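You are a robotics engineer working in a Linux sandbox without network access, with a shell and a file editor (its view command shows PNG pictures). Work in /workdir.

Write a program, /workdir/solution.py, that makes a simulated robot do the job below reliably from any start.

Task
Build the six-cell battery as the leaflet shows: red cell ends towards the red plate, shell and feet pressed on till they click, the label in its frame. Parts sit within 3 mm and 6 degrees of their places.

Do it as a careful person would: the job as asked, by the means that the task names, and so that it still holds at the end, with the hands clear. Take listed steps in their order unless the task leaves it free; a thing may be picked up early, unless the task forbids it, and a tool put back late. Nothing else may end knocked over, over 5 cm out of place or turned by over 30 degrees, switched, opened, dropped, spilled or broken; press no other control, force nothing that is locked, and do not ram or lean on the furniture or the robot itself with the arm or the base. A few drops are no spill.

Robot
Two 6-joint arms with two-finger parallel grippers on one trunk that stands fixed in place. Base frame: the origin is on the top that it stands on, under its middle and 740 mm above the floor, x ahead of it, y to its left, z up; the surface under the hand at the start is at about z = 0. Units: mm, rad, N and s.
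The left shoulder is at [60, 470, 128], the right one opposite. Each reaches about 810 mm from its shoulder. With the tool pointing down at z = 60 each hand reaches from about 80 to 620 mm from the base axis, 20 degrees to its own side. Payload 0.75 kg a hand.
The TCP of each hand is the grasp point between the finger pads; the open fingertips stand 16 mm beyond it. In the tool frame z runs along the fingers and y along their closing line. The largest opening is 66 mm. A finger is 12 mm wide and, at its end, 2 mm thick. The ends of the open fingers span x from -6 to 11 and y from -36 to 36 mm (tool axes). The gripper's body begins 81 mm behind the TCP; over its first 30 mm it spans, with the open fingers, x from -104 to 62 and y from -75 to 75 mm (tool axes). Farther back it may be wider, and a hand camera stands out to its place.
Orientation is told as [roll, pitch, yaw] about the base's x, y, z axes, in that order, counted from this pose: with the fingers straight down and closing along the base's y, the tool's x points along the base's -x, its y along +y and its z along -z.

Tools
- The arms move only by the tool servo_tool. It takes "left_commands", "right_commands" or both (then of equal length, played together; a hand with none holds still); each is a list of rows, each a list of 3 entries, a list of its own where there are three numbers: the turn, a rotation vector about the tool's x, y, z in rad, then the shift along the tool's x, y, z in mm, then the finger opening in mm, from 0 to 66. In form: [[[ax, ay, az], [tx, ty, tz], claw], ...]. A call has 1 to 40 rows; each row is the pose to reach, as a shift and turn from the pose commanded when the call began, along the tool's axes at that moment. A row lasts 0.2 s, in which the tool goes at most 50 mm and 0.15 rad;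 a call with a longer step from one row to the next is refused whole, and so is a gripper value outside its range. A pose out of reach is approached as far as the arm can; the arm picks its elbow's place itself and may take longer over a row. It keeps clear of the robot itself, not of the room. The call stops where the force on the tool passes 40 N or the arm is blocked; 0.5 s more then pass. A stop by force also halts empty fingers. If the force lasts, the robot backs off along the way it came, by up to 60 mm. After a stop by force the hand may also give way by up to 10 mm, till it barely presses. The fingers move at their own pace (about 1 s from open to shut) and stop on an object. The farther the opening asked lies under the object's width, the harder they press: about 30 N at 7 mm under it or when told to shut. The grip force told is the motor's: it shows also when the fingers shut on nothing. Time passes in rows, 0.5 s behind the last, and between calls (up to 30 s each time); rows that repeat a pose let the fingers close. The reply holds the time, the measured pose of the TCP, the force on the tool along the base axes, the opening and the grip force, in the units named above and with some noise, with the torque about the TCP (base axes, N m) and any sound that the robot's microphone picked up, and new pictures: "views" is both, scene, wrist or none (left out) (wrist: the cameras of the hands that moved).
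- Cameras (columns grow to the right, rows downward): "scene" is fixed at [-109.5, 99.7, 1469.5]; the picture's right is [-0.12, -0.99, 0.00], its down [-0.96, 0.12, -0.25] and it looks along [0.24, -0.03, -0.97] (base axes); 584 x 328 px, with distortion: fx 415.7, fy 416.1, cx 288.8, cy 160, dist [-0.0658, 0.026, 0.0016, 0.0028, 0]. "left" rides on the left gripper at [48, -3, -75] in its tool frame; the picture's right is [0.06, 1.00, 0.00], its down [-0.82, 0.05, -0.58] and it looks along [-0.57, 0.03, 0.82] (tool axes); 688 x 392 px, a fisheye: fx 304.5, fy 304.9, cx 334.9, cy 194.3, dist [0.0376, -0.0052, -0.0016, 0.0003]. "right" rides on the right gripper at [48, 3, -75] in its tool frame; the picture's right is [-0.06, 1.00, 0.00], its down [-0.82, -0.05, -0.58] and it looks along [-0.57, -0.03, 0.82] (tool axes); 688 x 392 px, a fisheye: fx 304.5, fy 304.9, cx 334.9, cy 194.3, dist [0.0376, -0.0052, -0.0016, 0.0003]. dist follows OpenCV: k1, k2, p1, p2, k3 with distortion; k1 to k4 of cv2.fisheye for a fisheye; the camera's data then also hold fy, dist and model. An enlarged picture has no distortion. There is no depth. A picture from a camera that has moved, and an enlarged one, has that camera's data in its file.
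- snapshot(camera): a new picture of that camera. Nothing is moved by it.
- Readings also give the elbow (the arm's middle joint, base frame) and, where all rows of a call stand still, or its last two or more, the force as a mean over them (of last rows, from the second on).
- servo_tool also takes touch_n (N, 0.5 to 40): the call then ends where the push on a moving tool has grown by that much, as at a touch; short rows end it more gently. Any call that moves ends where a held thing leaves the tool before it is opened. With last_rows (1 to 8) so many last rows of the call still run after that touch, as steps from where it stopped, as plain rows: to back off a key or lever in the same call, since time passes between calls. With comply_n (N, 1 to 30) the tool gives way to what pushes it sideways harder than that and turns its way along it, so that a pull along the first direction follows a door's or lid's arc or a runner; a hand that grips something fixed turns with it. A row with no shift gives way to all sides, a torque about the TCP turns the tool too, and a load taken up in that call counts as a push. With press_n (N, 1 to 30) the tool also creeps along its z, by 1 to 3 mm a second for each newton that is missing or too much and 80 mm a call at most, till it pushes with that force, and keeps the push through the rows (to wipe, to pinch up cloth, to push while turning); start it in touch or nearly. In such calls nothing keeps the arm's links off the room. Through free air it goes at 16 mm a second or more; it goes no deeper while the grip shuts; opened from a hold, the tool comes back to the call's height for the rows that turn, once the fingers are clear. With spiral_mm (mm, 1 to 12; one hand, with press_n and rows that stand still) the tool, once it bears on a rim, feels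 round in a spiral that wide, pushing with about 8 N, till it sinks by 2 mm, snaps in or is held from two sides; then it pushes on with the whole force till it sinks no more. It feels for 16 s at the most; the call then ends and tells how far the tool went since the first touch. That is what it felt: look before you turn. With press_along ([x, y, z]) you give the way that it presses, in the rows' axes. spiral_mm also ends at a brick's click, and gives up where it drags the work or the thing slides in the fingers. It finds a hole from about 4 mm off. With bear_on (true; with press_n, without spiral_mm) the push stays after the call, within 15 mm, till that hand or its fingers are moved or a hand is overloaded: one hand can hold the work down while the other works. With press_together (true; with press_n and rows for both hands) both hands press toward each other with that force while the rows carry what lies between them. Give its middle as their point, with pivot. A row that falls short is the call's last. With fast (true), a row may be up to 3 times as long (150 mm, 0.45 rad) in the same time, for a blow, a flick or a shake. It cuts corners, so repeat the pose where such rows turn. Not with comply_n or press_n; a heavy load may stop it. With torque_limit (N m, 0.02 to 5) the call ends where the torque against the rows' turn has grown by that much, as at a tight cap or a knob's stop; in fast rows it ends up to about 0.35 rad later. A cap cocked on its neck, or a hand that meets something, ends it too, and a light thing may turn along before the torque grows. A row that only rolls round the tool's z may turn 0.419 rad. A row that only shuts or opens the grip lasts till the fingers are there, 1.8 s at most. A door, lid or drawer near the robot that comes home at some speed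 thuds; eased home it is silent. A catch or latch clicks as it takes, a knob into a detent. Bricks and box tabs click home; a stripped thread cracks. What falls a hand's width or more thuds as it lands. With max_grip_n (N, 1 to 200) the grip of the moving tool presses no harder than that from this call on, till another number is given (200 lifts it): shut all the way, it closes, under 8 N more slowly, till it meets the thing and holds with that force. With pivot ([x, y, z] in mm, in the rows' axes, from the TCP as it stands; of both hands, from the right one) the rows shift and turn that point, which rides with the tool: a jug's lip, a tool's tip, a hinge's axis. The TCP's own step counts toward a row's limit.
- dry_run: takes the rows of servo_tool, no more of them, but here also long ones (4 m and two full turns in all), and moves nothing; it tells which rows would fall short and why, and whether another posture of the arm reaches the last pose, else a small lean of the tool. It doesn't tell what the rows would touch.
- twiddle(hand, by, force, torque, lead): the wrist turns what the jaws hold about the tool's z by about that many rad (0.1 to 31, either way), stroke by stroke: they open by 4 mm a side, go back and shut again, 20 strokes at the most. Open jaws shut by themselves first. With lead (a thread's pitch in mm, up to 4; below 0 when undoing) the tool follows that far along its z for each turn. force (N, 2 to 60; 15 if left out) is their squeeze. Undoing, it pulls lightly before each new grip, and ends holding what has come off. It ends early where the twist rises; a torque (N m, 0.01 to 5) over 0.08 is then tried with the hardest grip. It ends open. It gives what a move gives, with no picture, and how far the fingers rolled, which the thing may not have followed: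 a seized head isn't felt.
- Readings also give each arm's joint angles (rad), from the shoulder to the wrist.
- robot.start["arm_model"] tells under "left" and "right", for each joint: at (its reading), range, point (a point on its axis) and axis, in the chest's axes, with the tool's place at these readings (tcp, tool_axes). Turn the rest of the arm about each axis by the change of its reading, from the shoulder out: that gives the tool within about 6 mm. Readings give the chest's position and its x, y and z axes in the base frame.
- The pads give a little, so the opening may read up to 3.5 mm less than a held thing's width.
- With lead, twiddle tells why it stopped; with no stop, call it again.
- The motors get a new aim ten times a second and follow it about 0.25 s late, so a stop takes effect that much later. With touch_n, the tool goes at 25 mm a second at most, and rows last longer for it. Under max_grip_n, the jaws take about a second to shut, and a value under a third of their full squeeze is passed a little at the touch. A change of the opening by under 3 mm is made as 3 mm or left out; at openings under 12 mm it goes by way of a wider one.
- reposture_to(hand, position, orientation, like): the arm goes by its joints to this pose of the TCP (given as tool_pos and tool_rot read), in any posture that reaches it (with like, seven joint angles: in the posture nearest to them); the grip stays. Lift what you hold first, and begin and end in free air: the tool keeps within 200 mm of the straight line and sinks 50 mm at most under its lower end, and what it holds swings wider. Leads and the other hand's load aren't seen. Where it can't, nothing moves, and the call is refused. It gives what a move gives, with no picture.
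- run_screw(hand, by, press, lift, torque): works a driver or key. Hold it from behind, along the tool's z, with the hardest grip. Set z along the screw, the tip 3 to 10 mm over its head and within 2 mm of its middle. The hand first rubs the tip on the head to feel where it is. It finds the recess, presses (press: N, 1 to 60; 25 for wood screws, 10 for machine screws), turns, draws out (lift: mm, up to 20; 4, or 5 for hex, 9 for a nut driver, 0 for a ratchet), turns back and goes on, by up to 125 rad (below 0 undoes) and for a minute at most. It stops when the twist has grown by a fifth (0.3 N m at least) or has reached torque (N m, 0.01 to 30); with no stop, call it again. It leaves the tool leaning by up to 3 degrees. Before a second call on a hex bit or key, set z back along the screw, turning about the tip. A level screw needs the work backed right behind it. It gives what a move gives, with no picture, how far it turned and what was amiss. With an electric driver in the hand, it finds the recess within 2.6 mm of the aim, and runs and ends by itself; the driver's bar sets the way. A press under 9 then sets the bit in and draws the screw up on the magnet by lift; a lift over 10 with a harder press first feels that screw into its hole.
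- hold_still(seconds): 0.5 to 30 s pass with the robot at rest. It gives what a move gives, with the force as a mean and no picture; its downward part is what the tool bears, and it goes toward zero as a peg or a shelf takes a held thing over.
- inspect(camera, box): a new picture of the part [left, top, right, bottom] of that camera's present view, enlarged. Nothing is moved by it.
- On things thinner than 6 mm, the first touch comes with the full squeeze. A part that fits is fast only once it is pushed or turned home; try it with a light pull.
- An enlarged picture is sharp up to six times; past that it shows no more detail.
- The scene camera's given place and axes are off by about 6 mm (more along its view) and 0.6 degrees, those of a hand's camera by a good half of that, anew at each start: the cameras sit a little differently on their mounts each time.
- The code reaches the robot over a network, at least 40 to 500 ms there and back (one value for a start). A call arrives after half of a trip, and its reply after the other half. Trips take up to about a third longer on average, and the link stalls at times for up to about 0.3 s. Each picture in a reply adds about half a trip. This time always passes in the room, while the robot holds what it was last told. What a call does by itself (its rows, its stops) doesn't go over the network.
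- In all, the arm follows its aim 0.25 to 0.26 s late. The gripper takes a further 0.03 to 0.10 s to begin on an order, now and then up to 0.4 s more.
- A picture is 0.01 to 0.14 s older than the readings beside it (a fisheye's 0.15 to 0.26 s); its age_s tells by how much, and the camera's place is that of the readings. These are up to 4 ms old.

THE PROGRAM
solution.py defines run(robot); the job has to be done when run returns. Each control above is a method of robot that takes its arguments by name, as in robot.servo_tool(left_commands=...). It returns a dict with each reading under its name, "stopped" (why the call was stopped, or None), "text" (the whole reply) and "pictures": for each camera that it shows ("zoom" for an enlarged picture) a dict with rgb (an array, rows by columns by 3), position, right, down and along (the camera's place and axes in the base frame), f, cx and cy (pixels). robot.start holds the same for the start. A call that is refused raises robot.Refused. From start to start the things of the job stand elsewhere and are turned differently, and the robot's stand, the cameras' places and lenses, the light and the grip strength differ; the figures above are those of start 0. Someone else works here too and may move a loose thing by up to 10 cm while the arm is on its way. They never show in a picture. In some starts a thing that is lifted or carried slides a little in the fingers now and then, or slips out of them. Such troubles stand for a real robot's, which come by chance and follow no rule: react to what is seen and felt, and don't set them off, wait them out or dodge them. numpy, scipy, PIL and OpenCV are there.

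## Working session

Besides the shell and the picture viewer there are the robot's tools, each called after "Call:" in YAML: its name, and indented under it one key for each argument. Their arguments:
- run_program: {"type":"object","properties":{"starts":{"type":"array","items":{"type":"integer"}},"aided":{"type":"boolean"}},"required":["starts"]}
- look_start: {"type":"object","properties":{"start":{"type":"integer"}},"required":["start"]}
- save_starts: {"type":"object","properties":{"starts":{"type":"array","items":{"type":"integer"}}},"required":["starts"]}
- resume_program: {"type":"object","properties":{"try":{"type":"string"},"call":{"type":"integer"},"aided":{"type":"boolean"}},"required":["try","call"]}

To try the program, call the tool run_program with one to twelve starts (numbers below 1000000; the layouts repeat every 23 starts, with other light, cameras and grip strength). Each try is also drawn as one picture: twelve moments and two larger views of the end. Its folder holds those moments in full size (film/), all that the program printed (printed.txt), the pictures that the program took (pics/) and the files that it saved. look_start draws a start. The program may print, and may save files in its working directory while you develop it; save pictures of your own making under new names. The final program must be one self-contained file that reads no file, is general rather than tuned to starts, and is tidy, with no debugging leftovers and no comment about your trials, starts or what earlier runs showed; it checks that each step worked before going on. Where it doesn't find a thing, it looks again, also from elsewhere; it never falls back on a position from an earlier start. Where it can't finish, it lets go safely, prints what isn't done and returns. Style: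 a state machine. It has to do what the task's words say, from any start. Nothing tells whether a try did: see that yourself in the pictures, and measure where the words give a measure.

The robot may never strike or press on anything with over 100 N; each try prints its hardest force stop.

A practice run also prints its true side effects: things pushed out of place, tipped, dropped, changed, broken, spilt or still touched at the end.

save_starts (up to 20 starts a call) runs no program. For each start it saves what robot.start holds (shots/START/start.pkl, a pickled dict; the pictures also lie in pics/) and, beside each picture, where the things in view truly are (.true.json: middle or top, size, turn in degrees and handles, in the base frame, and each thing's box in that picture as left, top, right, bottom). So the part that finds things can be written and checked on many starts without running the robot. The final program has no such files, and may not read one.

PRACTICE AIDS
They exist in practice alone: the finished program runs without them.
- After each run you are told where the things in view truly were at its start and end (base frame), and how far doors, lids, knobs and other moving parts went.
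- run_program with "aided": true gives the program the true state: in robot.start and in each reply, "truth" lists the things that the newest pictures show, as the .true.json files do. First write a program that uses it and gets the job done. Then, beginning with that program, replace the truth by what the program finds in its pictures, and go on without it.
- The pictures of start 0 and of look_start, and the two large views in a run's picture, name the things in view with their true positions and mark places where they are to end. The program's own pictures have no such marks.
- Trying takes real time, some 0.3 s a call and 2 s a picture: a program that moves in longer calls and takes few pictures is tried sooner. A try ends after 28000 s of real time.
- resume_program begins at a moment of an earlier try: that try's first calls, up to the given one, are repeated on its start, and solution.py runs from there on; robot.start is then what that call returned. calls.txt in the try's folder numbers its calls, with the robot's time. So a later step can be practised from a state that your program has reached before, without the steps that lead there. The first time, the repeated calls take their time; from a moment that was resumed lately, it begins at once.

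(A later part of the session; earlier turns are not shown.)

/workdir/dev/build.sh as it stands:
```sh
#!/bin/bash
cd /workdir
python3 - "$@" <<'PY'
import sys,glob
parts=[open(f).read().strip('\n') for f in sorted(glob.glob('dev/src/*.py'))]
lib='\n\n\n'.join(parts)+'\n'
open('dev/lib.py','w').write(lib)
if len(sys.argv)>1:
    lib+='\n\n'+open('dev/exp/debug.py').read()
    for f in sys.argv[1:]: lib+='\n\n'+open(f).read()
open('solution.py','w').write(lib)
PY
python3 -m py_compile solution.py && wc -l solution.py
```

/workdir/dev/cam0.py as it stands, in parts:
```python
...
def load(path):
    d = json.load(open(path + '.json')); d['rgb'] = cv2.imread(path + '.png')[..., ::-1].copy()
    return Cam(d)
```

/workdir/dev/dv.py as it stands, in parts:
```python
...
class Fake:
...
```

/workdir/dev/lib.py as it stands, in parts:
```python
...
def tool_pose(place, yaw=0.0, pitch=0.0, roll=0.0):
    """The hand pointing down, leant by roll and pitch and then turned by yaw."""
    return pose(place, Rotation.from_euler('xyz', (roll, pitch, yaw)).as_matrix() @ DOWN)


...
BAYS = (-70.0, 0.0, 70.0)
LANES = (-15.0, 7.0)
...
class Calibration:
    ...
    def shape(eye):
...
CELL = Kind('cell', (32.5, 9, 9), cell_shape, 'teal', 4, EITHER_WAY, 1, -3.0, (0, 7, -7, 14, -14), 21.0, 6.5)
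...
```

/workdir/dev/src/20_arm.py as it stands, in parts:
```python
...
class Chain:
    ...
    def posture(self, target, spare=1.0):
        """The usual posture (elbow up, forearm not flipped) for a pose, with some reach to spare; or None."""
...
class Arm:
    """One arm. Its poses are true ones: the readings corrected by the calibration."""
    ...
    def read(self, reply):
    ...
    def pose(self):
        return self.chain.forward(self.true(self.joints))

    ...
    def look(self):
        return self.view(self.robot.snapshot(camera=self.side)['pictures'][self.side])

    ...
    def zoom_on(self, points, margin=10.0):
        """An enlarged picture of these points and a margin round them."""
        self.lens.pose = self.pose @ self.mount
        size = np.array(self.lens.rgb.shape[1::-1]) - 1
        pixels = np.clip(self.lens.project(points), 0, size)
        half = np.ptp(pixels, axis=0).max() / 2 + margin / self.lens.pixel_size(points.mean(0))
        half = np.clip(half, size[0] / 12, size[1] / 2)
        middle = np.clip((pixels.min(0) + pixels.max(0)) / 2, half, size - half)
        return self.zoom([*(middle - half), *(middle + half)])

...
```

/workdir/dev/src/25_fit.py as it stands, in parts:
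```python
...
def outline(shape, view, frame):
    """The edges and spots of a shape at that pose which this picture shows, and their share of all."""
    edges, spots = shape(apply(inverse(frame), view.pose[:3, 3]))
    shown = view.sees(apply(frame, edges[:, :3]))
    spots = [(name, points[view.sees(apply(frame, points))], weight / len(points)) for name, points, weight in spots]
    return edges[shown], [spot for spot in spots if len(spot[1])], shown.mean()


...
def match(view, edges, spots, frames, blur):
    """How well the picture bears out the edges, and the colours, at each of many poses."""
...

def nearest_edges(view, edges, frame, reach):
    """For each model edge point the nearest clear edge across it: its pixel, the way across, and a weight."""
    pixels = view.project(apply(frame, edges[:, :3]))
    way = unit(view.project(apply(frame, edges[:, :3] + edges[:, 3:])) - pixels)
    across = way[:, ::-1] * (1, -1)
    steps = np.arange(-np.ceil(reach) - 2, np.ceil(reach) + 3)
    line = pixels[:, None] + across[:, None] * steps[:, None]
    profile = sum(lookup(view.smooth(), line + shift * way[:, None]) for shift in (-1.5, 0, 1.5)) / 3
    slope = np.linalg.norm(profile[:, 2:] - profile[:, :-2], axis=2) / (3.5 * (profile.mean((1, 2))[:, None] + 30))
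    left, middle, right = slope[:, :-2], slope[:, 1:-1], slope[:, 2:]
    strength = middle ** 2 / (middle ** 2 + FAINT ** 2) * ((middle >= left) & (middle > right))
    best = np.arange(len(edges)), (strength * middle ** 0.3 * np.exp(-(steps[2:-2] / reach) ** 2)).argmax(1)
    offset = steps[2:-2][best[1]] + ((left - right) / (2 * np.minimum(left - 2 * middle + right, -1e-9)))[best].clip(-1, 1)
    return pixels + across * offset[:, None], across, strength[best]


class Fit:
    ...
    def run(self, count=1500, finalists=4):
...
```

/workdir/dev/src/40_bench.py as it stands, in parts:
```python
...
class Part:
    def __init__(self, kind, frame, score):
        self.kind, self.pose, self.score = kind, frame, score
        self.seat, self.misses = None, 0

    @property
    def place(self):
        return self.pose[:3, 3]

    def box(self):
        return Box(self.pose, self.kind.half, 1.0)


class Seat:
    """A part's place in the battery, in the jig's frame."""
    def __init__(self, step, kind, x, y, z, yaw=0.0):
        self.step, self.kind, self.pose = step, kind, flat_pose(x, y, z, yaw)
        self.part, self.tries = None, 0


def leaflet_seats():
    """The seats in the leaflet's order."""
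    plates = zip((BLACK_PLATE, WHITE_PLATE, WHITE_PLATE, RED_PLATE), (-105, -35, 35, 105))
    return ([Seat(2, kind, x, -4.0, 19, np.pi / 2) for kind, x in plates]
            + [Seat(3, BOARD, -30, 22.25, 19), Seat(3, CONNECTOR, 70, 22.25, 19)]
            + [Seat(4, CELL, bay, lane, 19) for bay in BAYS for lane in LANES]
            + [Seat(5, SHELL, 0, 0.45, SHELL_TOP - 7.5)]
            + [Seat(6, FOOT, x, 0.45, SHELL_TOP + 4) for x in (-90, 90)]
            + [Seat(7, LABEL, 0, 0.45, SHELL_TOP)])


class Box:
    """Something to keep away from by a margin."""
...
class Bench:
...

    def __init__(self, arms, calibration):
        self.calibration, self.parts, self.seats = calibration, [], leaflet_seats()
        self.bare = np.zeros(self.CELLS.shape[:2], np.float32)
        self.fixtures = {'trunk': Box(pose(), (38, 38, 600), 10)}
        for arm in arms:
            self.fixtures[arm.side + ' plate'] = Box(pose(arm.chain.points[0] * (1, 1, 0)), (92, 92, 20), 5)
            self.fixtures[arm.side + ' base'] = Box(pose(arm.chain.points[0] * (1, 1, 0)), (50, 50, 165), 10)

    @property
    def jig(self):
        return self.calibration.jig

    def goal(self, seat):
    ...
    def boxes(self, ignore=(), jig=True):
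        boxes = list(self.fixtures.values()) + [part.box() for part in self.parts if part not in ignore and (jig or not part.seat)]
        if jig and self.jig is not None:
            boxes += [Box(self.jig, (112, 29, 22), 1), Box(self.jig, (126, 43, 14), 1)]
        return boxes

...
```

```bash
cd /workdir && cat dev/exp/debug.py dev/exp/common.py dev/exp/e5.py dev/exp/e7.py dev/dv.py dev/t12.py; ls dev dev/src; ls runs
```

```text
import pickle as _pickle
np.set_printoptions(precision=2, suppress=True, linewidth=200)
allviews = []
def keep(view, tag, **extra):
    d = {k: v for k, v in view.__dict__.items() if k not in ('arm', 'maps') and not k.startswith('_')}
    d.update(extra); d['side'] = view.arm.side; d['tag'] = tag; d['rgb'] = cv2.imencode('.png', view.rgb)[1]
    d['mount'] = view.arm.in_tool @ view.arm.mount; d['t'] = view.arm.reply.get('t')
    with open('views.pkl', 'ab') as f: _pickle.dump(d, f)
def camera_at(arm, eye, yaw, pitch=0.0, roll=0.0):
    T = tool_pose((0, 0, 0), yaw, pitch, roll)
    return shifted(T, np.array(eye) - apply(T, (48, 0, -75)))
def aim(arm, point, dist, yaw, pitch=0.0, roll=0.0, ray=(-0.36, 0, 0.93)):
    T = tool_pose((0, 0, 0), yaw, pitch, roll)
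    return camera_at(arm, np.array(point) - dist * T[:3, :3] @ unit(ray), yaw, pitch, roll)
def zoom_on(arm, point, half):
    v = arm.lens; v.pose = arm.pose @ arm.in_tool @ arm.mount
    u = v.project(point); h = half * 305 / np.linalg.norm(np.array(point) - v.pose[:3, 3])
    return arm.zoom([max(u[0] - h, 0), max(u[1] - h, 0), min(u[0] + h, 687), min(u[1] + h, 391)])
def quick_calibration(robot):
    arms = [Arm(robot, 'left'), Arm(robot, 'right')]
    cal = Calibration(arms)
    for a in arms: a.move(tool_pose((280, a.sign * 380, 230)))
    for a in arms[::-1]:
        for y in (120, 20):
            a.move(tool_pose((280, a.sign * y, 190), 0, 0.2)); v = a.look(); ok = cal.add(v); allviews.append(v)
            if ok: break
        c = cal.jig[:3, 3]
        for dist, yaw, pitch, roll, dy in ((260, 0, .3, .2, 40), (200, 0, 0, -.1, 0), (190, .9, .2, 0, 30), (250, 1.57, -.1, 0, 30), (200, 1.57, .3, 0, 30), (300, .6, .0, -.3, 0), (190, -.7, .1, -.3, 30), (240, -1.2, .35, 0, 60)):
            for extra in (0, 30, 60, 90):
                T = aim(a, c + [0, a.sign * (dy + extra), 10], dist, -a.sign * yaw, pitch, a.sign * roll)
                if a.chain.posture(T) is not None and T[2, 3] > 100:
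                    a.move(T); v = a.look(); cal.add(v); allviews.append(v); break
        a.move(tool_pose((280, a.sign * 380, 230)))
    cal.solve()
    r = cal.residuals(cal.values)[0] * 0.5
    print('jig', cal.jig[:3, 3], np.degrees(yaw_of(cal.jig)), 'n', len(cal.sightings), 'med', np.median(abs(r)), 'rms', r.std())
    for v in allviews: v.pose = v.arm.camera_pose(v.joints, v.arm.offsets, v.arm.mount); v.tool = v.arm.chain.forward(v.joints + v.arm.offsets)
    for a in arms[:0]: print(a.side, a.offsets * 1000, a.mount[:3, 3], rotation_vector(a.mount[:3, :3]) * 1000)
    return arms, cal
def true_parts(robot):
    T = {(t['name'], tuple(t['centre'])): t for t in robot.start['truth']}
    return list(T.values())
def zoom_at(arm, points, margin=8):
    v = arm.lens; v.pose = arm.pose @ arm.in_tool @ arm.mount
    u = v.project(points); c = (u.max(0) + u.min(0)) / 2
    h = min(max((u.max(0) - u.min(0)).max() / 2 + margin / v.pixel_size(points.mean(0)), 58), 195)
    c = np.clip(c, h, np.array([688, 391]) - h)
    return arm.zoom([*(c - h), *(c + h)])
def corners(kind, P): return apply(P, grid((-1, 1), (-1, 1), (-1, 1)) * kind.half)
def six(T): return np.r_[T[:3, 3], np.degrees(rotation_vector(T[:3, :3]))]
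def holding(tip, flip): return pose((0, 0, tip)) @ tool_pose((0, 0, 0), flip * np.pi) @ pose(-TIP)
def descend(a, T, step=4):
    while True:
        gap = (a.pose - T)[2, 3]
        S = shifted(T, UP * max(gap - step, 0)); bias = a.bias.copy()
        a.move(S, step=2); e = (a.pose - S)[:3, 3]
        print('    down', round(max(gap - step, 0), 1), e, a.force)
        if e[2] > 2.8: a.bias = bias; return (a.pose - T)[2, 3]
        if gap <= step: return e[2]
def true_parts(robot):
    T = {(t['name'], tuple(t['centre'])): t for t in robot.start['truth']}
    return list(T.values())
def zoom_at(arm, points, margin=8):
    v = arm.lens; v.pose = arm.pose @ arm.in_tool @ arm.mount
    u = v.project(points); c = (u.max(0) + u.min(0)) / 2
    h = min(max((u.max(0) - u.min(0)).max() / 2 + margin / v.pixel_size(points.mean(0)), 58), 195)
    c = np.clip(c, h, np.array([688, 391]) - h)
    return arm.zoom([*(c - h), *(c + h)])
def corners(kind, P): return apply(P, grid((-1, 1), (-1, 1), (-1, 1)) * kind.half)
def six(T): return np.r_[T[:3, 3], np.degrees(rotation_vector(T[:3, :3]))]
def holding(tip, flip): return pose((0, 0, tip)) @ tool_pose((0, 0, 0), flip * np.pi) @ pose(-TIP)
def descend(a, T, step=4):
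    while True:
        gap = (a.pose - T)[2, 3]
        S = shifted(T, UP * max(gap - step, 0)); bias = a.bias.copy()
        a.move(S, step=2); e = (a.pose - S)[:3, 3]
        print('    down', round(max(gap - step, 0), 1), e, a.force)
        if e[2] > 2.8: a.bias = bias; return (a.pose - T)[2, 3]
        if gap <= step: return e[2]
def run(robot):
    (L, R), cal = quick_calibration(robot)
    for a in (L, R):
        a.move(tool_pose((250, a.sign * 280, 150), 0, .3))
        for claw in (22, 66):
            a.grip(claw); robot.hold_still(seconds=0.5); cal.add_fingers(a.zoom((215, 75, 455, 235)))
        a.move(tool_pose((280, a.sign * 400, 230)))
    cal.solve()
    things = {(t['name'], tuple(t['centre'])): t for t in robot.start['truth'] + robot.snapshot(camera='scene')['truth']}.values()
    slots = {'black': [-105], 'white': [35, -35], 'red': [105]}
    a = L
    for t in sorted([t for t in things if 'plate' in t['name']], key=lambda t: t['name']):
        c = t['name'].split()[0]; kind = dict(black=BLACK_PLATE, white=WHITE_PLATE, red=RED_PLATE)[c]; X = slots[c].pop()
        P = flat_pose(*t['centre'], np.radians(t['yaw'] + 90))
        G = holding(1.5, 0); goal = cal.jig @ flat_pose(X, -4, 19, np.pi / 2)
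        if a.chain.posture(goal @ G) is None: continue
        a.move(shifted(P @ G, (0, 0, 70)))
        v = zoom_at(a, corners(kind, P), 15); f = Fit(kind.shape, [v], P, (4, 4, 3, .02, .02, .05)).run(); keep(v, 'high', kind=kind.name, fit=f.pose)
        print(c, 'high', round(f.score, 2), six(inverse(P) @ f.pose)); P = f.pose
        P = flat_pose(*P[:3, 3], yaw_of(P))
        a.move(shifted(P @ G, (0, 0, 20)))
        v = zoom_at(a, corners(kind, P)); f = Fit(kind.shape, [v], P, (1, 1, 1.5, .01, .01, .02)).run(); keep(v, 'low', kind=kind.name, fit=f.pose)
        print('  low', round(f.score, 2), six(inverse(P) @ f.pose)); P = flat_pose(*f.pose[:3, 3], yaw_of(f.pose))
        a.grip(14); a.move(P @ G, step=5); a.settle(P @ G, (.7, .7, .7)); before = a.pose
        r = a.grip(0); print('  shut', a.width, r['left_grasp_force'], six(inverse(before) @ a.pose))
        H = inverse(a.pose) @ P
        a.move(shifted(P @ G, (0, 0, 15)), step=5); a.move(shifted(P @ G, (0, 0, 40)))
        v = zoom_at(a, corners(kind, a.pose @ H)); f = Fit(kind.shape, [v.in_hand()], H, (1, .5, 1, .03, .03, .01), H[:3, :3]).run(); keep(v, 'hand', kind=kind.name, fit=v.tool @ f.pose)
        print('  hand', round(f.score, 2), six(inverse(H) @ f.pose), a.width, six(inverse(G) @ inverse(f.pose)) * 0 + six(G @ f.pose)); H = f.pose
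        T = goal @ inverse(H)
        a.move(shifted(T, (0, 0, 40))); a.move(shifted(T, (0, 0, 20)))
        v = a.look(); keep(v, 'jig', jig=cal.jig); n, px = match_marks(v, mark_blobs(v), cal.jig, 4)
        print('  marks', len(n), (apply(inverse(cal.jig), v.on_plane(px, FLOOR)) - MARKS[n]).mean(0) if len(n) else '')
        a.move(shifted(T, (0, 0, 14)), step=3); ok = a.settle(shifted(T, (0, 0, 14)), (.35, .4, 1))
        keep(zoom_at(a, corners(kind, a.pose @ H), 15), 'above', kind=kind.name, fit=a.pose @ H, jig=cal.jig)
        gap = descend(a, T); print('  gap', ok, round(gap, 1))
        keep(zoom_at(a, corners(kind, a.pose @ H), 15), 'in', kind=kind.name, fit=a.pose @ H, jig=cal.jig)
        a.grip(14); a.move(shifted(T, (0, 0, 25)), step=5); a.grip(66)
        v = zoom_at(a, corners(kind, goal), 15); f = Fit(kind.shape, [v], goal, (1, 1, 2, .03, .03, .03)).run(); keep(v, 'done', kind=kind.name, fit=f.pose, jig=cal.jig)
        print('  done', round(f.score, 2), six(inverse(goal) @ f.pose))
        a.move(shifted(T, (0, 0, 70)))
    a.move(tool_pose((280, 400, 230)))
def side_pose(P, p, depth, flip):
    z = np.array([np.cos(p), 0, -np.sin(p)]); y = flip * np.array([np.sin(p), 0, np.cos(p)])
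    return P @ pose((-45 + depth, 0, 0), np.array([np.cross(y, z), y, z]).T) @ pose(-TIP)
def run(robot):
    (L, R), cal = quick_calibration(robot)
    t = [t for t in robot.start['truth'] if 'label' in t['name']][0]
    P = flat_pose(*t['centre'], np.radians(t['yaw'] + 90)); a = L
    for y, yaw in ((330, 0), (430, 0)):
        a.move(tool_pose((400, y, 230), yaw, -.5)); keep(a.zoom((190, 0, 500, 310)), 'leaflet')
    a.move(tool_pose(apply(P, (-20, 0, 80)), yaw_of(P)))
    v = zoom_at(a, corners(LABEL, P)); f = Fit(LABEL.shape, [v], P, (4, 4, 3, .02, .02, .05)).run(); keep(v, 'high', kind='label', fit=f.pose)
    print('high', round(f.score, 2), six(inverse(P) @ f.pose)); P = flat_pose(*f.pose[:3, 3], yaw_of(f.pose))
    p = np.radians(20); flip = 1
    R.move(tool_pose((440, -50, 110), 1.57, -.35, 0))
    def both(tag):
        keep(zoom_at(a, corners(LABEL, a.pose @ H), 15), tag); keep(zoom_at(R, corners(LABEL, a.pose @ H), 25), tag + ' R')
    G = side_pose(P, p, 12, flip); H = inverse(G) @ P
    print(a.chain.posture(G), a.chain.posture(side_pose(P, p, 12, -1)))
    a.move(shifted(G, (-40, 0, 70))); a.move(shifted(G, (-30, 0, 5))); a.settle(shifted(G, (-30, 0, 5)))
    v = zoom_at(a, corners(LABEL, P)); f = Fit(LABEL.shape, [v], P, (3, 3, 3, .01, .01, .01)).run(); keep(v, 'near', kind='label', fit=f.pose)
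    print('near', round(f.score, 2), six(inverse(P) @ f.pose)); P = flat_pose(*f.pose[:3, 3], yaw_of(f.pose)); G = side_pose(P, p, 12, flip)
    a.grip(24); a.move(G, step=5); a.settle(G); both('open')
    r = a.grip(0); print(a.width, r['left_grasp_force'], a.force); both('shut')
    for d in ((0, 0, 8), (-5, 0, 20), (-15, 0, 40), (-30, 0, 70)):
        r = a.move(shifted(G, d), step=3); print(a.width, a.force, r['stopped'], [t for t in robot.snapshot(camera='left')['truth'] if 'label' in t['name']]); both(str(d))
import sys,glob,pickle; sys.path.insert(0,'/workdir/dev')
from lib import *
np.set_printoptions(precision=2,suppress=True,linewidth=200)
def views(run):
    f=open(glob.glob(f'/workdir/runs/{run}/views.pkl' if '_' in run else f'/workdir/runs/{run}*/views.pkl')[0],'rb'); out=[]
    while True:
        try: d=pickle.load(f)
        except EOFError: break
        v=View.__new__(View); v.cast=np.zeros(2); v.maps={}; v.__dict__.update(d); v.height=max(v.read[2,3],100); v.rgb=cv2.imdecode(d['rgb'],1); out.append(v)
    for side in ('left','right'):
        C=[]
        for v in out:
            if v.side==side and v.tag=='cal':
                P=apply(v.jig,grid((-80,-70,-60,-10,0,10,60,70,80),LANES,(10,))); m=v.sees(P)
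                if m.sum()>3: C.append(np.median(lookup(v.smooth(),v.project(P[m])),0))
        if C:
            l=np.log(np.median(C,0)+8)
            for v in out:
                if v.side==side: v.cast=l[[0,2]]-l[1]
    return out
def show(ims,cols=2,scale=1.0,tags=None,out='/workdir/pics/m.png',gamma=1.0):
    ims=[cv2.resize(np.ascontiguousarray(i),None,fx=scale,fy=scale,interpolation=cv2.INTER_CUBIC if scale>1 else cv2.INTER_AREA) for i in ims]
    ims=[np.dstack([i]*3) if i.ndim==2 else i for i in ims]
    if gamma!=1: ims=[(255*(i/255.)**gamma).astype(np.uint8) for i in ims]
    h=max(i.shape[0] for i in ims); w=max(i.shape[1] for i in ims); rows=(len(ims)+cols-1)//cols
    W=np.zeros((h*rows,w*cols,3),np.uint8)
    for k,i in enumerate(ims):
        i=i.copy()
        if tags: cv2.putText(i,str(tags[k]),(3,14),0,0.5,(255,255,0),1,cv2.LINE_AA)
        W[(k//cols)*h:(k//cols)*h+i.shape[0],(k%cols)*w:(k%cols)*w+i.shape[1]]=i
    cv2.imwrite(out,W[...,::-1])
def ortho(v,frame,xr,yr,res=0.1,grid=5,gamma=1.0):
    """picture of the plane z=0 of frame; x to the right, y up"""
    xs=np.arange(xr[0],xr[1],res); ys=np.arange(yr[1],yr[0],-res)
    X,Y=np.meshgrid(xs,ys); u=v.project(apply(frame,np.dstack([X,Y,0*X]))).astype(np.float32)
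    im=cv2.remap(v.rgb,u[...,0],u[...,1],cv2.INTER_CUBIC)
    im=(255*(im/255.)**gamma).astype(np.uint8)
    if grid:
        o=im.copy()
        for x in np.arange(np.ceil(xr[0]/grid)*grid,xr[1],grid):
            c=int(round((x-xr[0])/res)); cv2.line(o,(c,0),(c,im.shape[0]),(0,255,0),1)
        for y in np.arange(np.ceil(yr[0]/grid)*grid,yr[1],grid):
            c=int(round((yr[1]-y)/res)); cv2.line(o,(0,c),(im.shape[1],c),(0,255,0),1)
        im=cv2.addWeighted(im,.8,o,.2,0)
        g=grid*(2 if grid/res<40 else 1)
        for x in np.arange(np.ceil(xr[0]/g)*g,xr[1],g): cv2.putText(im,'%g'%x,(int((x-xr[0])/res)-8,im.shape[0]-4),0,0.4,(255,255,0),1,cv2.LINE_AA)
        for y in np.arange(np.ceil(yr[0]/g)*g,yr[1],g): cv2.putText(im,'%g'%y,(1,int((yr[1]-y)/res)+4),0,0.4,(255,255,0),1,cv2.LINE_AA)
    return im
def plane(origin,x,y):
    x=np.array(x,float); y=np.array(y,float)
    return pose(origin,np.array([x,y,np.cross(x,y)]).T)
def refit(v):
    """turn a zoom so that the marks fall in place"""
    P=apply(v.jig,MARKS); u=v.project(P); im=v.rgb.astype(np.float32); obs=[]
    for k,(p,q) in enumerate(zip(P,u)):
        r=int(5.5*v.focal[0]/np.linalg.norm(p-v.pose[:3,3]))
        x,y=int(q[0]),int(q[1])
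        if min(x,y)<r or max(x,y)>687-r: continue
        w=im[y-r:y+r,x-r:x+r]; s=w[...,0]-w[...,1] if k<6 else w.mean(2)
        s=s-np.median(s); m=s>0.5*np.percentile(s,99.5)
        n,l,st,c=cv2.connectedComponentsWithStats(m.astype(np.uint8))
        j=1+np.argmin(np.linalg.norm(c[1:]-r,axis=1)+1000*(st[1:,4]<30))
        obs.append((p,c[j]+[x-r,y-r]))
    P=np.array([o[0] for o in obs]); U=np.array([o[1] for o in obs]); T=v.pose
    x=least_squares(lambda x:((v.project(P,T@nudge(x*[.5,.5,.5,.002,.002,.002]))-U).ravel()/0.5,x),np.zeros(6))
    v.pose=T@nudge(x*[.5,.5,.5,.002,.002,.002]); return len(obs),x,(v.project(P)-U).std()
def overlay(v,shape,frame,crop=None,zoom=1,gamma=1.0):
    im=(255*(v.rgb/255.)**gamma).astype(np.uint8); e,sp,_=outline(shape,v,frame); u=v.project(apply(frame,e[:,:3])) if len(e) else np.zeros((0,2)); o=np.zeros(2)
    if crop:
        c=v.project(frame[:3,3]); M=np.array([[zoom,0,crop*zoom-c[0]*zoom],[0,zoom,crop*zoom-c[1]*zoom]]); im=cv2.warpAffine(im,M,(2*crop*zoom,)*2,flags=cv2.INTER_CUBIC); f=lambda u:u*zoom+M[:,2]
    else: f=lambda u:u; im=im.copy()
    for p in f(u): cv2.circle(im,(int(p[0]*8),int(p[1]*8)),10,(0,255,0),-1,cv2.LINE_AA,3)
    for n,P,w in sp:
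        for p in f(v.project(apply(frame,P))): cv2.circle(im,(int(p[0]),int(p[1])),1,(255,0,255) if w>0 else (255,255,0),-1)
    return im
class Fake:
    def __init__(s,n): s.start=pickle.load(open(f'/workdir/shots/{n}/start.pkl','rb'))
from dv import *
V=[v for v in views(sys.argv[1]) if hasattr(v,'fit')]
K={k.name:k for k in (CELL,BLACK_PLATE,WHITE_PLATE,RED_PLATE,BOARD,CONNECTOR,FOOT,SHELL,LABEL)}
I=eval(sys.argv[2]); sc=float(sys.argv[3]) if len(sys.argv)>3 else .45; cols=int(sys.argv[4]) if len(sys.argv)>4 else 4
show([overlay(V[i],K[V[i].kind].shape,V[i].fit,gamma=.7) for i in I],cols,sc,['%d %s'%(i,V[i].tag) for i in I])
dev:
base0.py
build.sh
cam0.py
dv.py
exp
kin0.py
layouts.pkl
lib.py
mont.py
obs10.pkl
src
t1.py
t10.py
t11.py
t12.py
t13.py
t14.py
t15.py
t16.py
t17.py
t18.py
t19.py
t2.py
t3.py
t4.py
t5.py
t6.py
t7.py
t8.py
t9.py

dev/src:
10_geometry.py
15_pictures.py
20_arm.py
25_fit.py
30_jig.py
35_parts.py
40_bench.py
002_start5
004_start5
005_start5
006_start10
007_start0
007_start11
008_start0
009_start0
010_start5
011_start5
012_start0
012_start1
012_start2
012_start3
013_start0
013_start1
013_start10
013_start11
013_start12
013_start13
013_start17
013_start20
013_start21
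013_start6
013_start7
013_start8
014_start0
015_start0
015_start1
015_start2
016_start0
017_start11
018_start11
018_start13
019_start11
```

View /workdir/start0/pics/000_scene.png

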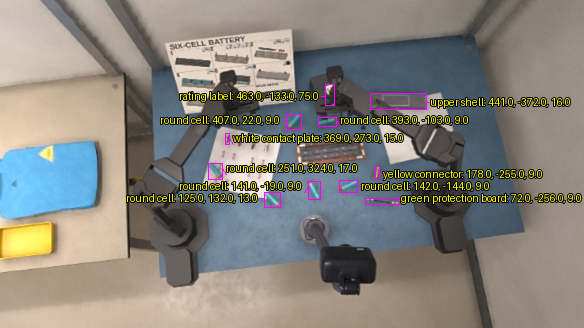

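```bash
cd /workdir && python3 -c "
import pickle,numpy as np
L=pickle.load(open('dev/layouts.pkl','rb'))
print(type(L), len(L))
l=L[0] if not isinstance(L,dict) else L[list(L)[0]]
for t in l: print(t)
for n in range(23):
    s=''
    for t in L[n]:
        nm=t['name'].split()
        s+=' %s(%d,%d,%d)'%(''.join(w[0] for w in nm[:2]) if len(nm)>1 else nm[0][:2],t['centre'][0],t['centre'][1],t.get('yaw',0)) if n in (0,1,6,11) else ''
    if s: print(n,s)
"; cat dev/t8.py; cat dev/t9.py; cat dev/exp/e4.py; cat dev/exp/e3.py; cat dev/t19.py
```

```text
<class 'dict'> 23
{'name': 'round cell', 'centre': [141.0, -19.0, 9.0], 'size': [65.0, 18.0, 18.0], 'yaw': 21.0, 'tilt': 0, 'foot_top_z': [0.0, 18.0], 'box': [137, -147, 198, -96]}
{'name': 'round cell', 'centre': [407.0, 22.0, 9.0], 'size': [65.0, 18.0, 18.0], 'yaw': 133.0, 'tilt': 0, 'foot_top_z': [0.0, 18.0], 'box': [162, 77, 211, 128]}
{'name': 'round cell', 'centre': [251.0, 324.0, 17.0], 'size': [65.0, 18.0, 18.0], 'yaw': -148.0, 'tilt': 3, 'foot_top_z': [6.0, 27.0], 'box': [488, -49, 533, 33]}
{'name': 'round cell', 'centre': [125.0, 132.0, 13.0], 'size': [65.0, 18.0, 18.0], 'yaw': -140.0, 'tilt': 6, 'foot_top_z': [0.0, 25.0], 'box': [301, -164, 343, -140]}
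{'name': 'round cell', 'centre': [393.0, -103.0, 9.0], 'size': [65.0, 18.0, 18.0], 'yaw': -81.0, 'tilt': 0, 'foot_top_z': [0.0, 18.0], 'box': [82, 75, 128, 100]}
{'name': 'round cell', 'centre': [142.0, -144.0, 9.0], 'size': [65.0, 18.0, 18.0], 'yaw': 109.0, 'tilt': 0, 'foot_top_z': [0.0, 18.0], 'box': [54, -116, 110, -74]}
{'name': 'black contact plate', 'centre': [335.0, 178.0, 15.0], 'size': [4.0, 41.0, 18.0], 'yaw': -110.0, 'tilt': 0, 'foot_top_z': [6.0, 24.0], 'box': [323, 26, 350, 69]}
{'name': 'white contact plate', 'centre': [369.0, 273.0, 15.0], 'size': [4.0, 41.0, 18.0], 'yaw': -110.0, 'tilt': 0, 'foot_top_z': [6.0, 24.0], 'box': [416, 80, 450, 124]}
{'name': 'white contact plate', 'centre': [319.0, 131.0, 15.0], 'size': [4.0, 41.0, 18.0], 'yaw': -110.0, 'tilt': 0, 'foot_top_z': [6.0, 24.0], 'box': [273, 1, 300, 45]}
{'name': 'red contact plate', 'centre': [352.0, 226.0, 15.0], 'size': [4.0, 41.0, 18.0], 'yaw': -110.0, 'tilt': 0, 'foot_top_z': [6.0, 24.0], 'box': [372, 51, 402, 97]}
{'name': 'green protection board', 'centre': [72.0, -256.0, 9.0], 'size': [120.0, 6.0, 18.0], 'yaw': -105.0, 'tilt': 0, 'foot_top_z': [0.0, 18.0]}
{'name': 'yellow connector', 'centre': [178.0, -255.0, 9.0], 'size': [40.0, 6.0, 18.0], 'yaw': 159.0, 'tilt': 0, 'foot_top_z': [0.0, 18.0], 'box': [27, -73, 52, -37]}
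{'name': 'rating label', 'centre': [463.0, -133.0, 75.0], 'size': [38.0, 90.0, 0.0], 'yaw': -79.0, 'tilt': 0, 'foot_top_z': [74.0, 76.0], 'box': [39, 117, 84, 190]}
{'name': 'upper shell', 'centre': [441.0, -372.0, 16.0], 'size': [224.0, 58.0, 20.0], 'yaw': 82.0, 'tilt': 5, 'foot_top_z': [0.0, 31.0], 'box': [-22, 66, 59, 156]}
{'name': 'rubber foot', 'centre': [317.0, -449.0, 10.0], 'size': [16.0, 16.0, 8.0], 'yaw': 34.0, 'tilt': 0, 'foot_top_z': [6.0, 14.0]}
{'name': 'rubber foot', 'centre': [354.0, -235.0, 4.0], 'size': [16.0, 16.0, 8.0], 'yaw': 129.0, 'tilt': 0, 'foot_top_z': [0.0, 8.0], 'box': [39, 53, 53, 69]}
0  rc(141,-19,21) rc(407,22,133) rc(251,324,-148) rc(125,132,-140) rc(393,-103,-81) rc(142,-144,109) bc(335,178,-110) wc(369,273,-110) wc(319,131,-110) rc(352,226,-110) gp(72,-256,-105) yc(178,-255,159) rl(463,-133,-79) us(441,-372,82) rf(317,-449,34) rf(354,-235,129)
1  rc(172,233,-17) rc(332,72,-22) rc(374,398,14) rc(114,-134,109) rc(240,370,-80) rc(13,117,143) bc(377,165,-90) wc(377,265,-90) wc(377,115,-90) rc(377,215,-90) gp(285,-573,-88) yc(235,-453,-29) rl(357,-39,-90) us(550,-291,-56) rf(206,-103,-110) rf(449,-148,-127)
6  rc(172,-87,138) rc(133,-6,-138) rc(352,369,116) rc(464,322,59) rc(-16,122,127) rc(159,73,76) bc(387,201,-87) wc(382,301,-87) wc(390,151,-87) rc(384,251,-87) gp(474,-472,-104) yc(147,-257,173) rl(375,-129,-95) us(453,-356,178) rf(120,-349,-172) rf(363,-254,7)
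11  rc(200,518,-74) rc(459,421,-135) rc(252,568,54) rc(104,114,-110) rc(379,136,92) rc(100,292,68) bc(377,365,-90) wc(377,465,-90) wc(377,315,-90) rc(377,415,-90) gp(167,98,-99) yc(280,-202,-156) rl(474,110,-92) us(362,-157,-108) rf(475,-69,150) rf(134,-132,143)
from dv import *
import time
K={'cell':CELL,'black':BLACK_PLATE,'white':WHITE_PLATE,'red':RED_PLATE,'protection':BOARD,'connector':CONNECTOR,'foot':FOOT,'upper':SHELL,'label':LABEL}
if sys.argv[1]!='all': K={k:K[k] for k in sys.argv[1].split(',')}
ALL=pickle.load(open('layouts.pkl','rb'))
R={k:[] for k in K}
for s in map(int,sys.argv[2:]):
    V=[v for v in views(f'013_start{s}') if v.tag=='survey']; T={(t['name'],tuple(t['centre'])):t for v in V for t in v.truth}.values(); J=inverse(V[0].jig); t0=time.time()
    lab=[t for t in ALL[s] if 'label' in t['name']][0]; D=inverse(flat_pose(*lab['centre'],np.radians(lab['yaw']+90)))
    def ok(p):
        if (np.abs(apply(J,p)[:2])<(135,50)).all(): return False
        if p[0]>490 and abs(p[1]-357-V[0].jig[1,3])<250: return False
        if np.hypot(p[0],p[1])<60 or np.hypot(p[0]-60,abs(p[1])-470)<110: return False
        return not (np.abs(apply(D,p)[:2]-(37,0))<(60,65)).all()
    for k,kind in K.items():
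        tr=[t for t in T if k in t['name']]; best=[None]*len(tr); false=[]
        for i,v in enumerate(V):
            for f in find(v,kind,ok if kind is not LABEL else lambda p:True,75 if kind is LABEL else 3):
                d=[np.linalg.norm(f.pose[:2,3]-t['centre'][:2]) for t in tr]; rec=(round(f.score,2),round(f.lines,2),round(f.colours,2),s,i,f.pose)
                if d and min(d)<15:
                    j=np.argmin(d)
                    if best[j] is None or rec[0]>best[j][0][0]: best[j]=(rec,f.pose[:3,3]-tr[j]['centre'])
                else: false.append(rec)
        R[k].append((s,tr,best,false))
    print(s,round(time.time()-t0),end='; ')
pickle.dump(R,open('/tmp/R%s.pkl'%sys.argv[2],'wb'))
from dv import *
R={}
for f in ('/tmp/R0.pkl','/tmp/R11.pkl'):
    for k,v in pickle.load(open(f,'rb')).items(): R.setdefault(k,[]).extend(v)
for k,L in R.items():
    good=[b for _,_,B,_ in L for b in B if b]; miss=[(s,t['centre']) for s,T,B,_ in L for t,b in zip(T,B) if not b]
    F=sorted([f for *_,Fs in L for f in Fs],key=lambda f:-f[0]); E=np.array([g[1] for g in good])
    print(k,len(good),'miss',miss,'err',E.mean(0),E.std(0),'\n  low',[tuple(float(x) for x in g[0][:5]) for g in sorted(good,key=lambda g:g[0][0])[:3]],'med',np.median([g[0][0] for g in good]),'\n  false',len(F),[tuple(float(x) for x in f[:5])+tuple(int(x) for x in f[5][:2,3]) for f in F[:3]])
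def run(robot):
    L, R = Arm(robot, 'left'), Arm(robot, 'right')
    R.move(tool_pose((280, -400, 230)))
    log = []
    def note(tag):
        r = L.read(robot.hold_still(seconds=0.5))
        log.append((tag, L.joints.copy(), L.command.copy(), np.r_[r['left_contact_force'], r['left_torque']]))
    L.grip(0)
    for place in ((200, -20), (190, 120), (420, 130)):
        for z in (100, 60, 35):
            L.move(tool_pose((*place, z))); note('free')
        for z in (20, 14, 8, 2, -5, -15, -25):
            T = tool_pose((*place, z))
            r = L.move(T, step=5); note('press')
            print(z, (L.pose - T)[:3, 3] + [0, 0, z], log[-1][3], r['stopped'])
            if r['stopped']: break
        L.move(tool_pose((*place, 100))); note('free')
    print(r['text'])
    _pickle.dump((log, L.chain), open('log.pkl', 'wb')) if 0 else _pickle.dump(log, open('log.pkl', 'wb'))
def run(robot):
    L, R = Arm(robot, 'left'), Arm(robot, 'right')
    R.move(tool_pose((280, -400, 230)))
    rng = np.random.default_rng(1)
    log = []
    for k in range(8):
        T = tool_pose((275 + rng.uniform(-20, 20), rng.uniform(-30, 150), 70), rng.choice([0, -1.57]), 0)
        L.move(shifted(T, (0, 0, 50)))
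        L.move(T, step=10)
        out = []
        for i in range(6):
            e = (L.pose - T)[:3, 3]
            log.append((k, i, L.joints.copy(), L.command.copy(), L.chain.posture(T)))
            out.append('%5.1f %5.1f %5.1f %3.0f' % (*e, 1000 * np.linalg.norm(rotation_vector(L.pose[:3, :3] @ T[:3, :3].T))))
            L.move(T)
        print(' | '.join(out))
    _pickle.dump(log, open('log.pkl', 'wb'))
from dv import *
import time
ims=[]
for s in (0,1,6,7,8,10,11,12,13,17,20,21):
    V=[v for v in views(f'013_start{s}') if v.tag=='survey']; F=Fake(s); A=[Arm(F,k) for k in ('left','right')]; C=Calibration(A); C.jig=V[0].jig; B=Bench(A,C); t=time.time()
    for v in V: B.note_bare(v)
    f=B.find_leaflet(V); print(s,round(time.time()-t,1),round(f.lines,2),f.guess[:2,3],f.pose[:3,3],rotation_vector(f.pose[:3,:3]))
    im=np.dstack([(255*B.bare).astype(np.uint8)]*3); p=((apply(f.pose,[(0,-210,0),(0,210,0)])-B.CELLS[0,0])/5)[:,1::-1].astype(int); cv2.line(im,tuple(p[0]),tuple(p[1]),(255,0,0),1); ims.append(im[::-1,::-1])
show(ims,4,1)
```

```bash
cd /workdir && python3 - <<'EOF'
import re
p='dev/src/40_bench.py'; s=open(p).read()
s=s.replace('''        self.kind, self.pose, self.score = kind, frame, score
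        self.seat, self.misses = None, 0

    @property
    def place(self):
        return self.pose[:3, 3]

    def box(self):
        return Box(self.pose, self.kind.half, 1.0)
''','''        self.kind, self.pose, self.score, self.seat = kind, frame, score, None

    @property
    def place(self):
        return self.pose[:3, 3]

    @property
    def toppled(self):
        return abs(self.pose[2, 2]) < 0.7

    def box(self):
        return Box(self.pose, self.kind.half, 1.0)
''')
s=s.replace('''+ [Seat(4, CELL, bay, lane, 19) for bay in BAYS for lane in LANES]''','''+ [Seat(4, CELL, bay, lane, 19) for bay in BAYS[::-1] for lane in LANES[::-1]]''')
s=s.replace('''    def __init__(self, arms, calibration):
        self.calibration, self.parts, self.seats = calibration, [], leaflet_seats()
        self.bare = np.zeros(self.CELLS.shape[:2], np.float32)
        self.fixtures = {'trunk': Box(pose(), (38, 38, 600), 10)}
        for arm in arms:
            self.fixtures[arm.side + ' plate'] = Box(pose(arm.chain.points[0] * (1, 1, 0)), (92, 92, 20), 5)
            self.fixtures[arm.side + ' base'] = Box(pose(arm.chain.points[0] * (1, 1, 0)), (50, 50, 165), 10)

    @property
    def jig(self):
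        return self.calibration.jig
''','''    def __init__(self):
        self.jig, self.parts, self.seats = None, [], leaflet_seats()
        self.bare = np.zeros(self.CELLS.shape[:2], np.float32)
        self.fixtures = {'trunk': Box(pose(), (38, 38, 600), 10)}

    def note_arm(self, arm):
        foot = pose(arm.chain.shoulder * (1, 1, 0))
        self.fixtures[arm.side + ' plate'] = Box(foot, (92, 92, 20), 5)
        self.fixtures[arm.side + ' base'] = Box(foot, (50, 50, 165), 10)
''')
s=s.replace('''        boxes = list(self.fixtures.values()) + [part.box() for part in self.parts if part not in ignore and (jig or not part.seat)]
''','''        boxes = list(self.fixtures.values()) + [part.box() for part in self.parts if part not in ignore]
''')
open(p,'w').write(s)
p='dev/src/20_arm.py'; s=open(p).read()
s=s.replace('''        half = np.clip(half, size[0] / 12, size[1] / 2)
''','''        if half > 0.65 * size[1]:
            return self.look()
        half = np.clip(half, size[0] / 12, size[1] / 2)
''')
s=s.replace('"""An enlarged picture of these points and a margin round them."""','"""A picture of these points and a margin round them, enlarged if they leave room for that."""')
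open(p,'w').write(s)
p='dev/src/25_fit.py'; s=open(p).read()
s=s.replace('''def nearest_edges(''','''def rating(shape, view, frame):
    lines, colours = match(view, *outline(shape, view, frame)[:2], frame[None], 0.3)
    return lines[0] + 0.5 * colours[0]


def nearest_edges(''')
open(p,'w').write(s)
EOF
python3 -c "
import sys; sys.path.insert(0,'dev')
import subprocess; subprocess.run('dev/build.sh')
from dv import *
import time
F=Fake(0); a=Arm(F,'left'); print(a.chain.points, a.chain.limits, a.chain.home, list(F.start.keys()))
t=time.time()
for i in range(100): a.chain.posture(tool_pose((275,100,40),1.5,.2))
print((time.time()-t)*10,'ms')
"; grep -n "quick_cal\|survey" -r dev/exp/e1.py | head -5; cat runs/019_start11/calls.txt | tail -5; ls runs/019_start11
```

```text
1188 solution.py
[[ 59.61 470.12  80.1 ]
 [ 59.61 470.12 128.1 ]
 [140.64 399.56 414.5 ]
 [291.39 268.12 416.1 ]
 [366.82 202.45 416.9 ]
 [365.82 203.35 312.2 ]] [[-3.05  3.05]
 [-1.82  1.22]
 [ 0.03  3.11]
 [-3.05  3.05]
 [-1.83  2.2 ]
 [-3.05  3.05]] [ 0.72  0.16  1.4  -0.    1.59  0.72] ['stopped', 'text', 't', 'left_tool_pos', 'left_tool_rot', 'left_contact_force', 'left_torque', 'left_gripper_width', 'left_grasp_force', 'left_joint angles', 'left_elbow', 'right_tool_pos', 'right_tool_rot', 'right_contact_force', 'right_torque', 'right_gripper_width', 'right_grasp_force', 'right_joint angles', 'right_elbow', 'chest position', 'chest axes', 'pictures', 'arm_model']
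0.8051776885986328 ms
2:    (L, R), cal = quick_calibration(robot)
76 107.9 s inspect
77 111.4 s servo_tool
78 111.5 s snapshot
79 111.7 s inspect
80 111.8 s inspect
calls.txt
film
film.png
pics
printed.txt
solution.py
views.pkl
```

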